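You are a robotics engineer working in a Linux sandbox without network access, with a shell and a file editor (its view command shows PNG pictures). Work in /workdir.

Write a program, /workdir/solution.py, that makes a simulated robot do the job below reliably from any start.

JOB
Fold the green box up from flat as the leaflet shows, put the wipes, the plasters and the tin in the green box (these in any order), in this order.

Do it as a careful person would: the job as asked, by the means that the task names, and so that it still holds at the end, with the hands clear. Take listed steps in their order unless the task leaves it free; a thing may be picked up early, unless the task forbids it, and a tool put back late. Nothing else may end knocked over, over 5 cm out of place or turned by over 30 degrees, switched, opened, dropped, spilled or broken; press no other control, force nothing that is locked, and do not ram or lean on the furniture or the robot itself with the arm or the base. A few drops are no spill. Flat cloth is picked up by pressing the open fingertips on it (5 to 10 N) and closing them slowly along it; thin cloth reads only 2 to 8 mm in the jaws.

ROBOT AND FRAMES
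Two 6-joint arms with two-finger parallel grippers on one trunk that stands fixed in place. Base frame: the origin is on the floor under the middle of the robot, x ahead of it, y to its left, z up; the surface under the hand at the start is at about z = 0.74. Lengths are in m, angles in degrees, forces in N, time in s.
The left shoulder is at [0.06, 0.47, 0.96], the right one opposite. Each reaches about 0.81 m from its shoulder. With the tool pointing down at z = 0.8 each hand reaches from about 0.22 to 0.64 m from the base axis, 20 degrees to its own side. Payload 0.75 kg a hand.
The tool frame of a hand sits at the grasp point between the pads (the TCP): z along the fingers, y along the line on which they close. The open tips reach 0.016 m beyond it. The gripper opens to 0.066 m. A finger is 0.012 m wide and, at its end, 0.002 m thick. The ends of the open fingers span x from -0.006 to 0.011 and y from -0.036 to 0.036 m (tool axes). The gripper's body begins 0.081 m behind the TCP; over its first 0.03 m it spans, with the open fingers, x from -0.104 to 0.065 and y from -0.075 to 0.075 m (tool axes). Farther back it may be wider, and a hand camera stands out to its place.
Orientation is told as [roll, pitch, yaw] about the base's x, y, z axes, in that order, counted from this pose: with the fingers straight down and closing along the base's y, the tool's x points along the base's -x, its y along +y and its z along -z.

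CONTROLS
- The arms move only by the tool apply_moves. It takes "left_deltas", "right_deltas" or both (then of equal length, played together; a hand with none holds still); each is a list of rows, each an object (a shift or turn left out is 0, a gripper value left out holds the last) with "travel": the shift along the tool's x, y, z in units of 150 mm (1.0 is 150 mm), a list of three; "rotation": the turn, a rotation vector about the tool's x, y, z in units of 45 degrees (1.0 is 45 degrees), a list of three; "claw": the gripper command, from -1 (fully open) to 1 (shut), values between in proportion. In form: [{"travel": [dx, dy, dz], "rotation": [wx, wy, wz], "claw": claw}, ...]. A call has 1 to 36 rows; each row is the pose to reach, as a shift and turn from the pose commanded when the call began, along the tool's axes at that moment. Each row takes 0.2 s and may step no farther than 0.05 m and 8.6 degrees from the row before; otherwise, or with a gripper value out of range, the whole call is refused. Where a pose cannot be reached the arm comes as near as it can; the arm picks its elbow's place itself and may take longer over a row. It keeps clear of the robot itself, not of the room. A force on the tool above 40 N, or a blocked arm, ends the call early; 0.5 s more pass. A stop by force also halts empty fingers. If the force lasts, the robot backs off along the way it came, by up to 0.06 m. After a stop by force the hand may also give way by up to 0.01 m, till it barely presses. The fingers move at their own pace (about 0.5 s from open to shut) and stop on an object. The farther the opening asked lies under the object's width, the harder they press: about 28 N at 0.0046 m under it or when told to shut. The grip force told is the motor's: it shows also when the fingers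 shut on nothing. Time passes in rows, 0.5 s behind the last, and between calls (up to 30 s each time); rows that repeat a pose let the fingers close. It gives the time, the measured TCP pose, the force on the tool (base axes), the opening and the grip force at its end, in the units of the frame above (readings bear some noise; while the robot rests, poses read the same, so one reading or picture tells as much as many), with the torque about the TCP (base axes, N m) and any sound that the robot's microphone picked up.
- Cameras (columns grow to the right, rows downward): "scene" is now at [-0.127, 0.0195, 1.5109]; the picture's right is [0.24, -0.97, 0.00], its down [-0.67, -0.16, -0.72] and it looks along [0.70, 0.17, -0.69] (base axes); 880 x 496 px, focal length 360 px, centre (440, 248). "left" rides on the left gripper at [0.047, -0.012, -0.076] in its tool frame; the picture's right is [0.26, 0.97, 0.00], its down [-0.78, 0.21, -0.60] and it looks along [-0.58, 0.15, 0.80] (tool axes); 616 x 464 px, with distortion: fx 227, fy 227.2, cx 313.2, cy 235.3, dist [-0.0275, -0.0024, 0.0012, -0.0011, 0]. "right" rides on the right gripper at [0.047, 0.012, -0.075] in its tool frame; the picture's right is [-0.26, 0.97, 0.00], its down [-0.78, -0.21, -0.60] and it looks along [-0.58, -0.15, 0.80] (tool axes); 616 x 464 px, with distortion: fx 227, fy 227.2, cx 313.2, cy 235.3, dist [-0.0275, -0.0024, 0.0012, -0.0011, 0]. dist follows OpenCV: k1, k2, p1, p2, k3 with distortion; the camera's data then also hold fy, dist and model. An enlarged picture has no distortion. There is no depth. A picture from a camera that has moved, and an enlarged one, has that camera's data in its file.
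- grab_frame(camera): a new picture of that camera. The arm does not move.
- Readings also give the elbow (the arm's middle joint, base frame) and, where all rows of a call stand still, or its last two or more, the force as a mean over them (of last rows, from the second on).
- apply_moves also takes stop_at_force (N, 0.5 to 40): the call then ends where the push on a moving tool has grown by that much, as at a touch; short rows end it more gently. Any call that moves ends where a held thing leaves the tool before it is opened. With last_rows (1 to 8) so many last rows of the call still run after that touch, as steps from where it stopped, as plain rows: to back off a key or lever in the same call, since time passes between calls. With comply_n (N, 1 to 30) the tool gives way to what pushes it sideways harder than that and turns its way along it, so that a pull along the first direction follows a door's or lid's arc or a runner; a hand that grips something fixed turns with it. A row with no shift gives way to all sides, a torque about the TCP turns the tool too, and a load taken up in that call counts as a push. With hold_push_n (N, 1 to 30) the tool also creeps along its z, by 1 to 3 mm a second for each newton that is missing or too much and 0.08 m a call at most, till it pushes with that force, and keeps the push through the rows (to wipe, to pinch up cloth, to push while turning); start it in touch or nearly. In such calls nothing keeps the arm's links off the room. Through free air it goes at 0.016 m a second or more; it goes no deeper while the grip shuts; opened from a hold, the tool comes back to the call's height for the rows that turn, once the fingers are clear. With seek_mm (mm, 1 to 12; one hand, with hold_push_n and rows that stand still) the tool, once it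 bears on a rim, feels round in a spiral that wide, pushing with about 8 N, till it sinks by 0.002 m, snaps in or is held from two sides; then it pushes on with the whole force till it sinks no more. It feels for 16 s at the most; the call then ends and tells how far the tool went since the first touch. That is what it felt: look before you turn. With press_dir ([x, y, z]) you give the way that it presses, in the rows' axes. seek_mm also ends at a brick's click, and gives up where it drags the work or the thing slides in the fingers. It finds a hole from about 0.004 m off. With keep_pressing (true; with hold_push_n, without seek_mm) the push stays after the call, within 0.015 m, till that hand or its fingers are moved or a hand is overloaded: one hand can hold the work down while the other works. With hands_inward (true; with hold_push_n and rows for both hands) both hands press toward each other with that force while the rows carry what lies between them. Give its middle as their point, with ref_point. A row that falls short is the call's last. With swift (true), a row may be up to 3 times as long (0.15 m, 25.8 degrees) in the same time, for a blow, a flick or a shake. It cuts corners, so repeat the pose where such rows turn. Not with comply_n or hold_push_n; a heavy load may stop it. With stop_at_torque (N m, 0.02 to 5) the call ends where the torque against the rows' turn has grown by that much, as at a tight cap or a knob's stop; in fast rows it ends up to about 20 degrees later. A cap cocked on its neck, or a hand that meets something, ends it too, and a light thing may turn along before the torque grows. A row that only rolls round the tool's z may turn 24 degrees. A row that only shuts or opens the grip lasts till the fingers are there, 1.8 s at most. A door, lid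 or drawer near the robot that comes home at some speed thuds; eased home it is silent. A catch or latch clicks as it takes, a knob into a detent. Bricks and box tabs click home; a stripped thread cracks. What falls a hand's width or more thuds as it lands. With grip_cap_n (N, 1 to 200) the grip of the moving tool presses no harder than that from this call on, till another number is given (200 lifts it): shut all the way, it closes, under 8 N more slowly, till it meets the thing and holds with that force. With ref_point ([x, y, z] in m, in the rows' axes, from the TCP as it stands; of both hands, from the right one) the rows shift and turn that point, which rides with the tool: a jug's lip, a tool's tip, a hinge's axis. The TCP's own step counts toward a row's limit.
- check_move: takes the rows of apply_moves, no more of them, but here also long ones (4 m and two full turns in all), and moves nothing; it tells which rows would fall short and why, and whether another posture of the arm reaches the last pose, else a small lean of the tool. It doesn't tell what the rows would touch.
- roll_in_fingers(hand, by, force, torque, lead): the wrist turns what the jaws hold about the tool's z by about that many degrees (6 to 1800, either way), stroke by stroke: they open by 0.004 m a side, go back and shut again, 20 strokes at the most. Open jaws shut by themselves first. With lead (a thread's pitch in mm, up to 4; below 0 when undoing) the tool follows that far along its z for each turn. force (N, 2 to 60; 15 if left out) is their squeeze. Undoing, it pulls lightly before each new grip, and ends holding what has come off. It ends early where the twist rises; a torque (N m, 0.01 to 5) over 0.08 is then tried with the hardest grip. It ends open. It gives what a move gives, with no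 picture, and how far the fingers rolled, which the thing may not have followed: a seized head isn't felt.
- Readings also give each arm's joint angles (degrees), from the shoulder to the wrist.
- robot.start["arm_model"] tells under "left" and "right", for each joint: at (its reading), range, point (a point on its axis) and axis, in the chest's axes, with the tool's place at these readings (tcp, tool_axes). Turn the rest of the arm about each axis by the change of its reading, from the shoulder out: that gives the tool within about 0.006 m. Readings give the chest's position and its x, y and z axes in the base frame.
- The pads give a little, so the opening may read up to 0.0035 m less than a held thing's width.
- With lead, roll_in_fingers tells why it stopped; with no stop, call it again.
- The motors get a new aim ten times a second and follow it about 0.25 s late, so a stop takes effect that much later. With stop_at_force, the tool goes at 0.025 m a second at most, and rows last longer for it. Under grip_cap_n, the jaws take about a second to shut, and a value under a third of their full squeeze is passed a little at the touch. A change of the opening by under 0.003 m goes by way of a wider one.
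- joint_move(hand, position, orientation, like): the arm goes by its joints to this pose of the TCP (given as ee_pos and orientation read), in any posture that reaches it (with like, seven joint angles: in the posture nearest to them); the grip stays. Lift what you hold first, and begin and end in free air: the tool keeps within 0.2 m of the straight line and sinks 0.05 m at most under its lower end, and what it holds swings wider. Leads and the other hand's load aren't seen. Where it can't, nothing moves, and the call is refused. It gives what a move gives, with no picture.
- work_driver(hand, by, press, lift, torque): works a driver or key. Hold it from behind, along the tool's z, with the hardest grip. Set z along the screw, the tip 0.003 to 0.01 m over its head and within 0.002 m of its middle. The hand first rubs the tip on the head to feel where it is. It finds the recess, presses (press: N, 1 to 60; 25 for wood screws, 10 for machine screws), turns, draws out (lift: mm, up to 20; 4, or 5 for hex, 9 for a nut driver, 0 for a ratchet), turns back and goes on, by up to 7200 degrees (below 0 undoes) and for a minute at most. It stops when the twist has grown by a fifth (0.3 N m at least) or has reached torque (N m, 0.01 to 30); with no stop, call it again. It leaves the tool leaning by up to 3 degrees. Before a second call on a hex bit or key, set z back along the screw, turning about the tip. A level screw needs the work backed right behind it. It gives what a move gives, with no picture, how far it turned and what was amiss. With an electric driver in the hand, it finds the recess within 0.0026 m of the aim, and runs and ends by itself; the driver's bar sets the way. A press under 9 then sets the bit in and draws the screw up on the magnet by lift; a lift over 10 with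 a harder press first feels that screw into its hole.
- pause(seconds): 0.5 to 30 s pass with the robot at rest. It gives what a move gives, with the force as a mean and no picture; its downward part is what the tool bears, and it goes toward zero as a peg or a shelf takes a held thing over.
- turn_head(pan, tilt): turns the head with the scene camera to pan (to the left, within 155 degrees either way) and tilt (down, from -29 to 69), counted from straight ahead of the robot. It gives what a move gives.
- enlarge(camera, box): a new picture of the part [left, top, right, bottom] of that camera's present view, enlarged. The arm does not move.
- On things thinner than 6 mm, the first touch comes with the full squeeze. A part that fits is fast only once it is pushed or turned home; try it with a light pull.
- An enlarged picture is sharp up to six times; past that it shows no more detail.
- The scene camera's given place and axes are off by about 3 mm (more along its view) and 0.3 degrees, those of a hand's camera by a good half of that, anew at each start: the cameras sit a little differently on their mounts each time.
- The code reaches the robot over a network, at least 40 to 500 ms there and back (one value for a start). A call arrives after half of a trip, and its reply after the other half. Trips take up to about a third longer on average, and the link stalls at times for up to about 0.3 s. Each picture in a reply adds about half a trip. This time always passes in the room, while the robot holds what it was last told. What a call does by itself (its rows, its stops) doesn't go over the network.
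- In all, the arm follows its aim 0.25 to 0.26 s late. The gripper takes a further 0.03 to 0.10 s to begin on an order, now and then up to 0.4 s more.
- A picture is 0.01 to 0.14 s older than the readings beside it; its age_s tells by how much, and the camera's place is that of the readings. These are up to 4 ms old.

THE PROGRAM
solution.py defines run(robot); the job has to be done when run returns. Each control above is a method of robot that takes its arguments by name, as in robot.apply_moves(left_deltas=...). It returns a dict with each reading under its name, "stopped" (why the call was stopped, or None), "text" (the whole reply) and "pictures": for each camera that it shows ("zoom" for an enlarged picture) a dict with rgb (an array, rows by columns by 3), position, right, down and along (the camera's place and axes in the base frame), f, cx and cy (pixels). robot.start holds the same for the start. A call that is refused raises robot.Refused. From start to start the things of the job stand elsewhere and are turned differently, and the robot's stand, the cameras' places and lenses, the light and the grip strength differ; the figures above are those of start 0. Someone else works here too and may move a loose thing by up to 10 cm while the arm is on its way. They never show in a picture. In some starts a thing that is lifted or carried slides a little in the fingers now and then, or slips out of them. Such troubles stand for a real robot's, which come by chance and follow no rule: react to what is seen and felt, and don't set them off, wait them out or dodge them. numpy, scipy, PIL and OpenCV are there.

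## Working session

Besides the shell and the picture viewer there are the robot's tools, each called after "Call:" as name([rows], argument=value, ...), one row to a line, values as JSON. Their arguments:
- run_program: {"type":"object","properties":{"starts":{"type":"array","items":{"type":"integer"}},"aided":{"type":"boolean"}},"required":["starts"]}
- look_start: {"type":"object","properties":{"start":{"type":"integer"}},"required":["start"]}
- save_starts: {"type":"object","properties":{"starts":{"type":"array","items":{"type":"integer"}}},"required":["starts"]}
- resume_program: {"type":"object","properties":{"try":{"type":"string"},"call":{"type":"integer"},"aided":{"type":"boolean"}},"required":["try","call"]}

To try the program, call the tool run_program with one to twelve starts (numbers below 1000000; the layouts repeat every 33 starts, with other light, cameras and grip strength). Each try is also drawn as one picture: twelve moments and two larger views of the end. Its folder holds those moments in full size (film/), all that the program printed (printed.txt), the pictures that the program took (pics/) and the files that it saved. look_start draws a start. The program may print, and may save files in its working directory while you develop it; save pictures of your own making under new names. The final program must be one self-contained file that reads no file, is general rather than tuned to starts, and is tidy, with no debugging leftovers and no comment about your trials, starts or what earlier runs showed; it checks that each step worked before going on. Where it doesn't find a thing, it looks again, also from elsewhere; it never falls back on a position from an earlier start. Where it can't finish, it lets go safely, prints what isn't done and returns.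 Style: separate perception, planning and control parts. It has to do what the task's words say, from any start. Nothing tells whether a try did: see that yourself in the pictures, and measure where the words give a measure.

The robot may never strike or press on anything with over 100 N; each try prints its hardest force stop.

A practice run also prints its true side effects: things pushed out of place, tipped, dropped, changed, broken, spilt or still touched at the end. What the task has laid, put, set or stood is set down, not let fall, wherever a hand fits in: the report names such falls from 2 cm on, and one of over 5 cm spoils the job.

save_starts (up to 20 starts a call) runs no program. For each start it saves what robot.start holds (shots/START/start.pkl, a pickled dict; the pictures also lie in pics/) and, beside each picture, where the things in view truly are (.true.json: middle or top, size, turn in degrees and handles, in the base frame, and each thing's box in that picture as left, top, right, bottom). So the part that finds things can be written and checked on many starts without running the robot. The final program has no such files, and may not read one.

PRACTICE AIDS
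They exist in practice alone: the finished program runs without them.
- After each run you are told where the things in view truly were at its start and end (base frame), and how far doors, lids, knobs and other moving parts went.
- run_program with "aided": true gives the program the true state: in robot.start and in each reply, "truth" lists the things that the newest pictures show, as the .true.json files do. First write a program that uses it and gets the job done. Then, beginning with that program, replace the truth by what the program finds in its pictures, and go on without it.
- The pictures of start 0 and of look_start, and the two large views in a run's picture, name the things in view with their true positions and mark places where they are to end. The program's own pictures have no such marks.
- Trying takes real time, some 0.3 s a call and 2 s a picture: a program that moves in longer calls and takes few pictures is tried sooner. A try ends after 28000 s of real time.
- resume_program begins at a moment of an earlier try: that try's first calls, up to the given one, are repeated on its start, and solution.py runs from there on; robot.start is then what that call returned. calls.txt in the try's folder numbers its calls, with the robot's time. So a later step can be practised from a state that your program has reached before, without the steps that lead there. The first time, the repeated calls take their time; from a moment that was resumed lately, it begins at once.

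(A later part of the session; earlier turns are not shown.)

```bash
cd /workdir; ls; wc -l src/*
```

```text
__pycache__
build.py
ctl.py
deck.pkl
dev.py
dv.py
ed.py
err.pkl
ex3.py
ex4.py
ex5.py
ex6.py
kin.py
lib.py
lk.py
off.py
old
pics
pr.sh
runs
shots
sol.py
solution.py
src
start0
summ.py
t1.py
t2.py
tile.py
top.py
tv.py
v
vis.py
xp.py
  202 src/a_geo.py
  236 src/b_see.py
  129 src/c_find.py
  380 src/e_plan.py
  452 src/g_ctl.py
  252 src/h_job.py
 1651 total
```

```bash
cd /workdir; cat src/a_geo.py src/b_see.py
```

```text
"""Folds the green box up from flat and puts the wipes, the plasters and the tin into it.

GEOMETRY    the arms' kinematics and the box as a tree of hinged panels
PERCEPTION  finds the box, the goods and the free table in pictures, and calibrates the arms
PLANNING    hand poses for each fold, and places on the table where all of them are reachable
CONTROL     moves the soft arms through true poses
JOB         looks, picks the next step, does it and looks again

Lengths are in metres and angles in degrees; tables of box measures and fold keys are in millimetres.
A hand's pose is the point midway between its fingertips and the tool's axes.
"""
import re
from collections import Counter

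import cv2
import numpy as np
from scipy.sparse import csr_matrix
from scipy.sparse.csgraph import dijkstra
from scipy.spatial.transform import Rotation

# ---------------------------------------------------------------------------------------------
# GEOMETRY
# ---------------------------------------------------------------------------------------------

X, Y, Z = np.eye(3)
RAD = np.pi / 180
MM = 0.001
TABLE_Z = 0.74

R_DOWN = np.diag([-1.0, 1.0, -1.0])
HALF_TURN = np.diag([-1.0, -1.0, 1.0])
FLANGE_TO_TOOL = np.array([[0.0, 0, 1], [0, 1, 0], [-1, 0, 0]])
SHOULDER = {"left": np.array([0.06, 0.47, 0.96]), "right": np.array([0.06, -0.47, 0.96])}
SENSE = {"left": -1, "right": 1}
UPPER_ARM, FOREARM, HAND = np.array([0.06, 0.0, 0.3]), 0.3, 0.2
TIP = np.array([0.004, 0.0, 0.016])
FULL_OPEN = 0.066


def unit(v):
    return np.asarray(v, float) / np.linalg.norm(v)


def turn(vector):
    """Rotation matrix of a rotation vector."""
    return cv2.Rodrigues(np.radians(np.asarray(vector, float)))[0]


def rot(axis, angle):
    return turn(unit(axis) * angle)


def rotvec(R):
    return Rotation.from_matrix(R).as_rotvec(degrees=True)


def rpy(roll, pitch, yaw):
    return rot(Z, yaw) @ rot(Y, pitch) @ rot(X, roll) @ R_DOWN


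def tool_axes(pointing, closing):
    z = unit(pointing)
    y = unit(closing - z * (closing @ z))
    return np.c_[np.cross(y, z), y, z]


def polar(radius, angle):
    return radius * np.array([np.cos(angle * RAD), np.sin(angle * RAD)])


def wrap(angle, period=360):
    return (angle + period / 2) % period - period / 2


def chain(hand, q):
    """TCP pose for six joint angles, with each joint's axis and a point on it."""
    s, p = SENSE[hand], SHOULDER[hand]
    R, axes, points = np.eye(3), [], []
    links = (None, UPPER_ARM, FOREARM * X, None, None, HAND * X)
    for axis, angle, link in zip((s * Z, Y, Y, s * X, Y, s * X), q - np.array([0, 0, 90, 0, 0, 0]), links):
        axes.append(R @ axis)
        points.append(p)
        R = R @ turn(axis * angle)
        if link is not None:
            p = p + R @ link
    return p, R @ FLANGE_TO_TOOL, np.array(axes), np.array(points)


def posture(hand, p, R):
    """Joint angles (elbow up, wrist bent down), spare reach, wrist and elbow for any array of TCP poses."""
    s, upper = SENSE[hand], np.linalg.norm(UPPER_ARM)
    wrist = p - HAND * R[..., 2]
    x, y, z = np.moveaxis(wrist - SHOULDER[hand], -1, 0)
    out, far, yaw = np.hypot(x, y), np.sqrt(x * x + y * y + z * z), np.arctan2(y, x)
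    rise = np.arctan2(z, out) + np.arccos(np.clip((upper ** 2 + far ** 2 - FOREARM ** 2) / (2 * upper * far), -1, 1))
    slope = np.arctan2(z - upper * np.sin(rise), out - upper * np.cos(rise))
    forward = np.stack([np.cos(slope) * np.cos(yaw), np.cos(slope) * np.sin(yaw), np.sin(slope)], -1)
    side = np.stack([-np.sin(yaw), np.cos(yaw), 0 * yaw], -1)
    W = np.stack([forward, side, np.cross(forward, side)], -2) @ R @ FLANGE_TO_TOOL.T
    shoulder = np.pi / 2 - np.arctan2(UPPER_ARM[0], UPPER_ARM[2]) - rise
    q = np.stack([s * yaw, shoulder, np.pi / 2 - shoulder - slope, s * np.arctan2(W[..., 1, 0], -W[..., 2, 0]),
                  np.arccos(np.clip(W[..., 0, 0], -1, 1)), s * np.arctan2(W[..., 0, 1], W[..., 0, 2])], -1)
    return q / RAD, upper + FOREARM - far, wrist, wrist - FOREARM * forward


CARD = 0.0028
FLOOR_Z = TABLE_Z + CARD / 2
HALF_LENGTH, HALF_WIDTH, WALL = 98.3, 61.5, 58.0
SIGN = {"F": -1, "B": 1, "L": -1, "R": 1}
EARS = ("LF", "RF", "LB", "RB")


def blank_panels():
    """Panels of the blank: parent, a point on the crease, its axis, corners, and which sides are cut edges.

    F and B are the long walls; each end L and R has two ears and a flap of outer wall, top strip and inner wall.
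    """
    corners = [(HALF_LENGTH * sx, HALF_WIDTH * sy) for sx, sy in ((1, -1), (1, 1), (-1, 1), (-1, -1))]
    panels = {"base": (None, (0, 0, 0), Z, corners, ())}
    ear = [(95, 64), (149, 65), (152, 67.6), (152, 102.2), (127, 115.5), (95, 117.3)]
    for wall in "FB":
        sy = SIGN[wall]
        corners = [(x, y * sy) for x, y in ((95, HALF_WIDTH), (95, 119.5), (-95, 119.5), (-95, HALF_WIDTH))]
        panels[wall] = ("base", (0, HALF_WIDTH * sy, 0), X * sy, corners, (1,))
        for end in "LR":
            sx = SIGN[end]
            panels[end + wall] = (wall, (95 * sx, 0, 0), -Y * sx, [(x * sx, y * sy) for x, y in ear], (0, 1, 2, 3, 4))
    for end in "LR":
        sx = SIGN[end]
        for part, parent, x0, x1, y0, y1, cut in (("o", "base", HALF_LENGTH, 156.3, 63, 63, (0, 2)),
                                                  ("t", end + "o", 156.3, 163.2, 59, 58.7, (0, 2)),
                                                  ("i", end + "t", 163.2, 219.2, 58.7, 56.3, (0, 1, 2))):
            corners = [(x0 * sx, -y0), (x1 * sx, -y1), (x1 * sx, y1), (x0 * sx, y0)]
            panels[end + part] = (parent, (x0 * sx, 0, 0), -Y * sx, corners, cut)
    return {name: dict(parent=parent, pivot=np.array(pivot) * MM, axis=axis, cut=cut,
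                       corners=np.c_[corners, np.zeros(len(corners))] * MM)
            for name, (parent, pivot, axis, corners, cut) in panels.items()}


def panel_edges(panels):
    """Points along all sides (panel, point, outward direction, cut or not) and each panel's bounding lines."""
    rows, bounds = [], np.zeros((len(panels), 6, 3))
    for k, panel in enumerate(panels.values()):
        corners = panel["corners"]
        for side, (a, b) in enumerate(zip(corners, np.roll(corners, -1, 0))):
            outward = unit(np.cross(b - a, Z))
            outward *= np.sign(outward @ (a - corners.mean(0)))
            bounds[k, side] = outward[0], outward[1], -outward @ a
            count = max(1, int(np.linalg.norm(b - a) / 0.006))
            for point in a + np.outer(np.arange(count) + 0.5, b - a) / count:
                on_tab = abs(point[0]) > 0.219 and 0.020 < abs(point[1]) < 0.044
                rows.append(np.r_[k, point + outward * CARD * on_tab, outward, side in panel["cut"]])
    rows = np.array(rows)
    return rows[:, 0].astype(int), rows[:, 1:4], rows[:, 4:7], rows[:, 7] > 0, bounds


def lineage(name):
    return [name] + lineage(PANELS[name]["parent"]) if name else []


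PANELS = blank_panels()
HINGES = list(PANELS)[1:]
MOVES_WITH = np.array([[hinge in lineage(name) for hinge in HINGES] for name in PANELS])
EDGE_PANEL, EDGE_POINT, EDGE_OUTWARD, EDGE_CUT, PANEL_BOUNDS = panel_edges(PANELS)


class Box:
    """The box on the table, from its state: x, y, yaw and the angles of its creases."""

    def __init__(self, state):
        self.state = np.array(state, float)
        self.p, self.yaw, self.R = np.r_[self.state[:2], FLOOR_Z], self.state[2], rot(Z, self.state[2])
        self.angle = dict(zip(HINGES, self.state[3:]))
        self.frames = {"base": (self.p, self.R)}
        for name in HINGES:
            panel = PANELS[name]
            (p, R), fold = self.frames[panel["parent"]], turn(panel["axis"] * self.angle[name])
            self.frames[name] = p + R @ (panel["pivot"] - fold @ panel["pivot"]), R @ fold
        self.origins, self.axes = (np.array(part) for part in zip(*self.frames.values()))

    def point(self, panel, local):
        p, R = self.frames[panel]
        return np.asarray(local) @ R.T + p

    def place(self, panels, local):
        return self.origins[panels] + np.einsum("nij,nj->ni", self.axes[panels], local)

    def folded(self, **angles):
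        return Box(np.r_[self.state[:3], [angles.get(name, self.angle[name]) for name in HINGES]])

    def moved(self, spot):
        return Box(np.r_[spot, self.state[3:]])

    def first_hit(self, eye, points):
        """Where the ray from the eye through each point meets a panel, as a share of the way to the point."""
        start = np.einsum("pji,pj->pi", self.axes, eye - self.origins)[:, None]
        way = (points - eye) @ self.axes
        share = -start[..., 2] / (way[..., 2] + 1e-12)
        hit = start + way * share[..., None]
        hit[..., 2] = 1
        inside = (hit @ PANEL_BOUNDS.transpose(0, 2, 1)).max(2) <= 0
        return np.where(inside & (share > 0), share, np.inf).min(0)


# ---------------------------------------------------------------------------------------------
# PERCEPTION
# ---------------------------------------------------------------------------------------------

class Picture:
    """A white-balanced camera picture with its lens; the belief corrects its place (p, R)."""

    def __init__(self, data, source, reading=None):
        self.source, self.reading = source, reading
        self.told_p = np.array(data["position"], float)
        self.told_R = Rotation.from_matrix(np.array([data["right"], data["down"], data["along"]]).T).as_matrix()
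        self.p, self.R = self.told_p, self.told_R
        self.f = np.array([data["f"], data.get("fy", data["f"])])
        self.c = np.array([data["cx"], data["cy"]]) - 0.5
        self.k = np.array(data.get("dist", np.zeros(5)), float)
        image = cv2.GaussianBlur(data["rgb"].astype(np.float32), (0, 0), 0.6)
        pixels = image[::4, ::4].reshape(-1, 3)
        darkest = pixels.min(1)
        pale = pixels[(darkest > 0.7 * pixels.max(1)) & (darkest > 0.6 * np.percentile(darkest, 97))]
        white = np.median(pale, 0) if len(pale) > 100 else np.full(3, 170.0)
        self.colour = (image / white).astype(np.float32)

    def project(self, P):
        Q = (P - self.p) @ self.R
        z = np.maximum(Q[..., 2], 0.01)
        x, y, k = Q[..., 0] / z, Q[..., 1] / z, self.k
        r2 = np.minimum(x * x + y * y, 4.0)
        gain = 1 + k[0] * r2 + k[1] * r2 * r2
        return np.stack([x * gain + 2 * k[2] * x * y + k[3] * (r2 + 2 * x * x),
                         y * gain + k[2] * (r2 + 2 * y * y) + 2 * k[3] * x * y], -1) * self.f + self.c

    def shows(self, P, margin=5):
        Q, uv = (P - self.p) @ self.R, self.project(P)
        size = np.array(self.colour.shape[1::-1])
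        return ((Q[..., 2] > 0.015) & (np.hypot(Q[..., 0], Q[..., 1]) < 1.8 * Q[..., 2])
                & ((uv > margin) & (uv < size - 1 - margin)).all(-1))

    def sample(self, uv):
        return cv2.remap(self.colour, uv.astype(np.float32), None, cv2.INTER_LINEAR)


def is_card(colour):
    r, g, b = np.moveaxis(colour, -1, 0)
    return (g - r > 0.11 * (g + r + 0.1)) & (g > b)


def is_cut_edge(colour):
    r, g, b = np.moveaxis(colour, -1, 0)
    return (r - b > 0.1 * (r + b + 0.1)) & ~is_card(colour)


def is_robot(colour, brightest=0.36):
    return (colour.mean(-1) < brightest) & ~is_card(colour) & ~is_cut_edge(colour)


def visible_edges(box, pic):
    """Where the picture should show green card end, at a brown cut edge or against the table.

    Returns panel, point in the blank, pixel, outward normal and a short step along the edge for each place.
    """
    axes = box.axes[EDGE_PANEL]
    facing = np.sign(((pic.p - box.origins) * box.axes[..., 2]).sum(1))[EDGE_PANEL, None]
    local = EDGE_POINT + Z * facing * CARD / 2
    P, outward = box.place(EDGE_PANEL, local), np.einsum("nij,nj->ni", axes, EDGE_OUTWARD)
    uv = pic.project(P)
    along = pic.project(P + np.cross(outward, axes[..., 2]) * 0.002) - uv
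    normal = along[:, ::-1] * [1, -1] / (np.linalg.norm(along, axis=1, keepdims=True) + 1e-9)
    normal *= np.sign(((pic.project(P + outward * MM) - uv) * normal).sum(1, keepdims=True))
    band = ((pic.project(P - axes[..., 2] * facing * CARD) - uv) * normal).sum(1)
    pixel = normal @ pic.R[:, :2].T * ((P - pic.p) @ pic.R[:, 2:]) / pic.f[0]
    probes = np.r_[P, P - 4 * pixel, P + 4 * pixel, P + outward * 0.005]
    here, inside, outside, beyond = box.first_hit(pic.p, probes).reshape(4, -1)
    banded = EDGE_CUT & (band > 1.5) & ((beyond - 1) * np.linalg.norm(P - pic.p, axis=1) > 0.01)
    keep = pic.shows(P) & (here > 0.999) & np.isfinite(inside) & (banded | np.isinf(outside))
    keep &= np.linalg.norm(along, axis=1) > 0.5
    return EDGE_PANEL[keep], local[keep], uv[keep], normal[keep], along[keep]


def find_edges(pic, uv, normal, along, reach):
    """Offset along each normal of the nearest end of green card; whether found; whether the robot is in the way."""
    offsets = np.arange(-reach - 4, reach + 5)
    line = uv[:, None] + normal[:, None] * offsets[:, None]
    colour = sum(pic.sample(line + along[:, None] * k) for k in (-1, 0, 1)) / 3
    green, light, card = colour[..., 1] - colour[..., 0], colour.mean(-1), is_card(colour)
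    ground = is_cut_edge(colour) | ~card & (light > 0.3)

    def at(values, k):
        return values[:, 4 + k:len(offsets) - 4 + k]

    before, step, after = (at(green, k - 1) - at(green, k + 1) for k in (-1, 0, 1))
    good = (step >= after) & (step > before) & (step > 0.3 * at(green, -2))
    good &= (at(card, -2) | at(card, -3)) & at(card, -4) & (at(ground, 1) | at(ground, 2) | at(ground, 3))
    rows, best = np.arange(len(uv)), np.where(good, np.abs(offsets[4:-4]), 1e3).argmin(1)
    a, b, c = before[rows, best], step[rows, best], after[rows, best]
    offset = offsets[4 + best] + np.clip(0.5 * (a - c) / np.minimum(a - 2 * b + c, -1e-6), -1, 1)
    return offset, good[rows, best], is_robot(colour[:, [reach, reach + 8]], 0.62).any(1)


def evidence(box, pics, tolerance=3):
    """For each panel, how many of its edge points the pictures confirm and how many they deny."""
    counts = np.zeros((2, len(PANELS)))
    for pic in pics:
        panels, local, uv, normal, along = visible_edges(box, pic)
        if len(panels):
            offset, found, covered = find_edges(pic, uv, normal, along, tolerance)
            covered |= np.linalg.norm(box.place(panels, local) - pic.p, axis=1) < 0.09
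            counts[0] += np.bincount(panels, found * (1 - 0.5 * (offset / (tolerance + 1)) ** 2), len(PANELS))
            counts[1] += np.bincount(panels, ~found & ~covered, len(PANELS))
    return counts


BOX = slice(0, 15)
ARM = {"left": slice(15, 27), "right": slice(27, 39)}
MOUNT = {"left": slice(39, 45), "right": slice(45, 51), "scene": slice(51, 57)}
ARM_SPREAD = np.array([0.5, 0.6, 0.6, 2.5, 2.5, 2.5] + [0.006] * 3 + [0.3] * 3)
ARM_DRIFT = np.array([0.02, 0.02, 0.02, 0.08, 0.08, 0.08] + [0.0002] * 3 + [0.0] * 3)
MOUNT_SPREAD = np.array([0.002] * 3 + [0.25] * 3)
SCENE_SPREAD = np.array([0.003, 0.003, 0.006, 0.3, 0.3, 0.3])
HAND_JITTER = np.array([0.0005] * 3 + [0.12] * 3)
SCENE_JITTER = np.array([0.0003] * 3 + [0.02] * 3)


class Belief:
    """One Gaussian estimate of the box, of the errors in the arms' readings and of the cameras' mounts."""

    def __init__(self):
        spread = np.r_[np.ones(15), ARM_SPREAD, ARM_SPREAD, MOUNT_SPREAD, MOUNT_SPREAD, SCENE_SPREAD]
        self.x, self.C = np.zeros(len(spread)), np.diag(spread ** 2)

    @property
    def box(self):
        return Box(self.x[BOX])

    def copy(self):
        twin = Belief()
        twin.x, twin.C = self.x.copy(), self.C.copy()
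        return twin

    def assume(self, index, value, spread):
        self.x[index] = value
        self.C[index, :] = 0
        self.C[:, index] = 0
        self.C[index, index] = np.square(spread)

    def expect(self, spread, **angles):
        for name, angle in angles.items():
            self.assume(3 + HINGES.index(name), angle, spread)

    def loosen(self, part, spread):
        self.C[part, part] += np.diag(np.square(spread))

    def true_tool(self, hand, reading, x=None):
        """True TCP pose for a reading (position, axes, joints), with the joints' axes and places."""
        error, (p, R, q) = (self.x if x is None else x)[ARM[hand]], reading
        p0, R0 = chain(hand, q)[:2]
        p1, R1, axes, points = chain(hand, q + error[:6])
        tilt, shoulder = turn(error[9:]), SHOULDER[hand]
        return shoulder + error[6:9] + tilt @ (p1 + p - p0 - shoulder), tilt @ R1 @ R0.T @ R, axes, points + error[6:9]

    def as_read(self, hand, p, R):
        """The joint angles that the arm reads when its TCP truly has this pose; spare reach, wrist and elbow."""
        error, shoulder = self.x[ARM[hand]], SHOULDER[hand]
        tilt = turn(error[9:])
        q, *rest = posture(hand, shoulder + (p - shoulder - error[6:9]) @ tilt, tilt.T @ R)
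        return wrap(q - error[:6]), *rest

    def locate(self, pic, x=None, jitter=0.0):
        """Sets the picture's true place; returns the motions (column, axis, pivot, shift) that it depends on."""
        x = self.x if x is None else x
        p, R, motions, none = pic.told_p, pic.told_R, [], np.zeros(3)
        if pic.source != "scene":
            tool_p, tool_R, axes, points = self.true_tool(pic.source, pic.reading, x)
            change, first = tool_R @ pic.reading[1].T, ARM[pic.source].start
            p, R = tool_p + change @ (p - pic.reading[0]), change @ R
            motions += [(first + i, axes[i], points[i], none) for i in range(6)]
            motions += [(first + 6 + i, none, none, axis) for i, axis in enumerate((X, Y, Z))]
            motions += [(first + 9 + i, axis, points[0], none) for i, axis in enumerate((X, Y, Z))]
        mount, first = x[MOUNT[pic.source]] + jitter, MOUNT[pic.source].start
        pic.p, pic.R = p + R @ mount[:3], R @ turn(mount[3:])
        motions += [(first + i, none, none, R[:, i]) for i in range(3)]
        return motions + [(first + 3 + i, R[:, i], pic.p, none) for i in range(3)]

    def linearise(self, pic, x, jitter, panels, local, normal):
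        """Projected model points and the derivatives of their offsets along the normals."""
        box, motions = Box(x[BOX]), self.locate(pic, x, jitter)
        P = box.place(panels, local)
        uv = pic.project(P)
        slope = np.stack([((pic.project(P + axis * 1e-5) - uv) * normal).sum(1) / 1e-5 for axis in (X, Y, Z)], 1)
        moment, J = np.cross(P, slope), np.zeros((len(P), len(x)))

        def rate(axis, pivot):
            return (moment @ axis + slope @ np.cross(pivot, axis)) * RAD

        J[:, :2], J[:, 2] = slope[:, :2], rate(Z, box.p)
        for i, name in enumerate(HINGES):
            axis, pivot = box.frames[name][1] @ PANELS[name]["axis"], box.point(name, PANELS[name]["pivot"])
            J[:, 3 + i] = MOVES_WITH[panels, i] * rate(axis, pivot)
        for column, axis, pivot, shift in motions:
            J[:, column] = -rate(axis, pivot) - slope @ shift
        return uv, J

    def fitted(self, pics, reaches):
        """A new belief whose model lies on the pictures' edges, searched within shrinking reaches (pixels)."""
        n = len(self.x)
        jitter = np.concatenate([SCENE_JITTER if pic.source == "scene" else HAND_JITTER for pic in pics])
        own = [slice(n + 6 * i, n + 6 * i + 6) for i in range(len(pics))]
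        C = np.diag(np.r_[np.zeros(n), jitter] ** 2)
        C[:n, :n] = self.C
        prior, known = np.r_[self.x, 0 * jitter], np.linalg.inv(C)
        state = prior.copy()
        for reach in reaches:
            matches = []
            for pic, part in zip(pics, own):
                self.locate(pic, state[:n], state[part])
                panels, local, uv, normal, along = visible_edges(Box(state[BOX]), pic)
                if len(panels):
                    offset, found, _ = find_edges(pic, uv, normal, along, reach)
                    target = uv + normal * offset[:, None]
                    matches.append((pic, part, panels[found], local[found], target[found], normal[found]))
            for _ in range(2):
                H, gradient = known.copy(), known @ (state - prior)
                for pic, part, panels, local, target, normal in matches:
                    uv, J = self.linearise(pic, state[:n], state[part], panels, local, normal)
                    J = np.c_[J, np.zeros((len(J), len(jitter)))]
                    J[:, part] = J[:, MOUNT[pic.source]]
                    miss = ((uv - target) * normal).sum(1)
                    weight = 0.35 / (max(1.0, reach / 4) ** 2 + miss ** 2)
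                    H, gradient = H + J.T @ (J * weight[:, None]), gradient + J.T @ (weight * miss)
                state = state - np.linalg.solve(H, gradient)
        result = Belief()
        result.x, result.C = state[:n], np.linalg.inv(H)[:n, :n]
        for pic, part in zip(pics, own):
            result.locate(pic, jitter=state[part])
        return result
```

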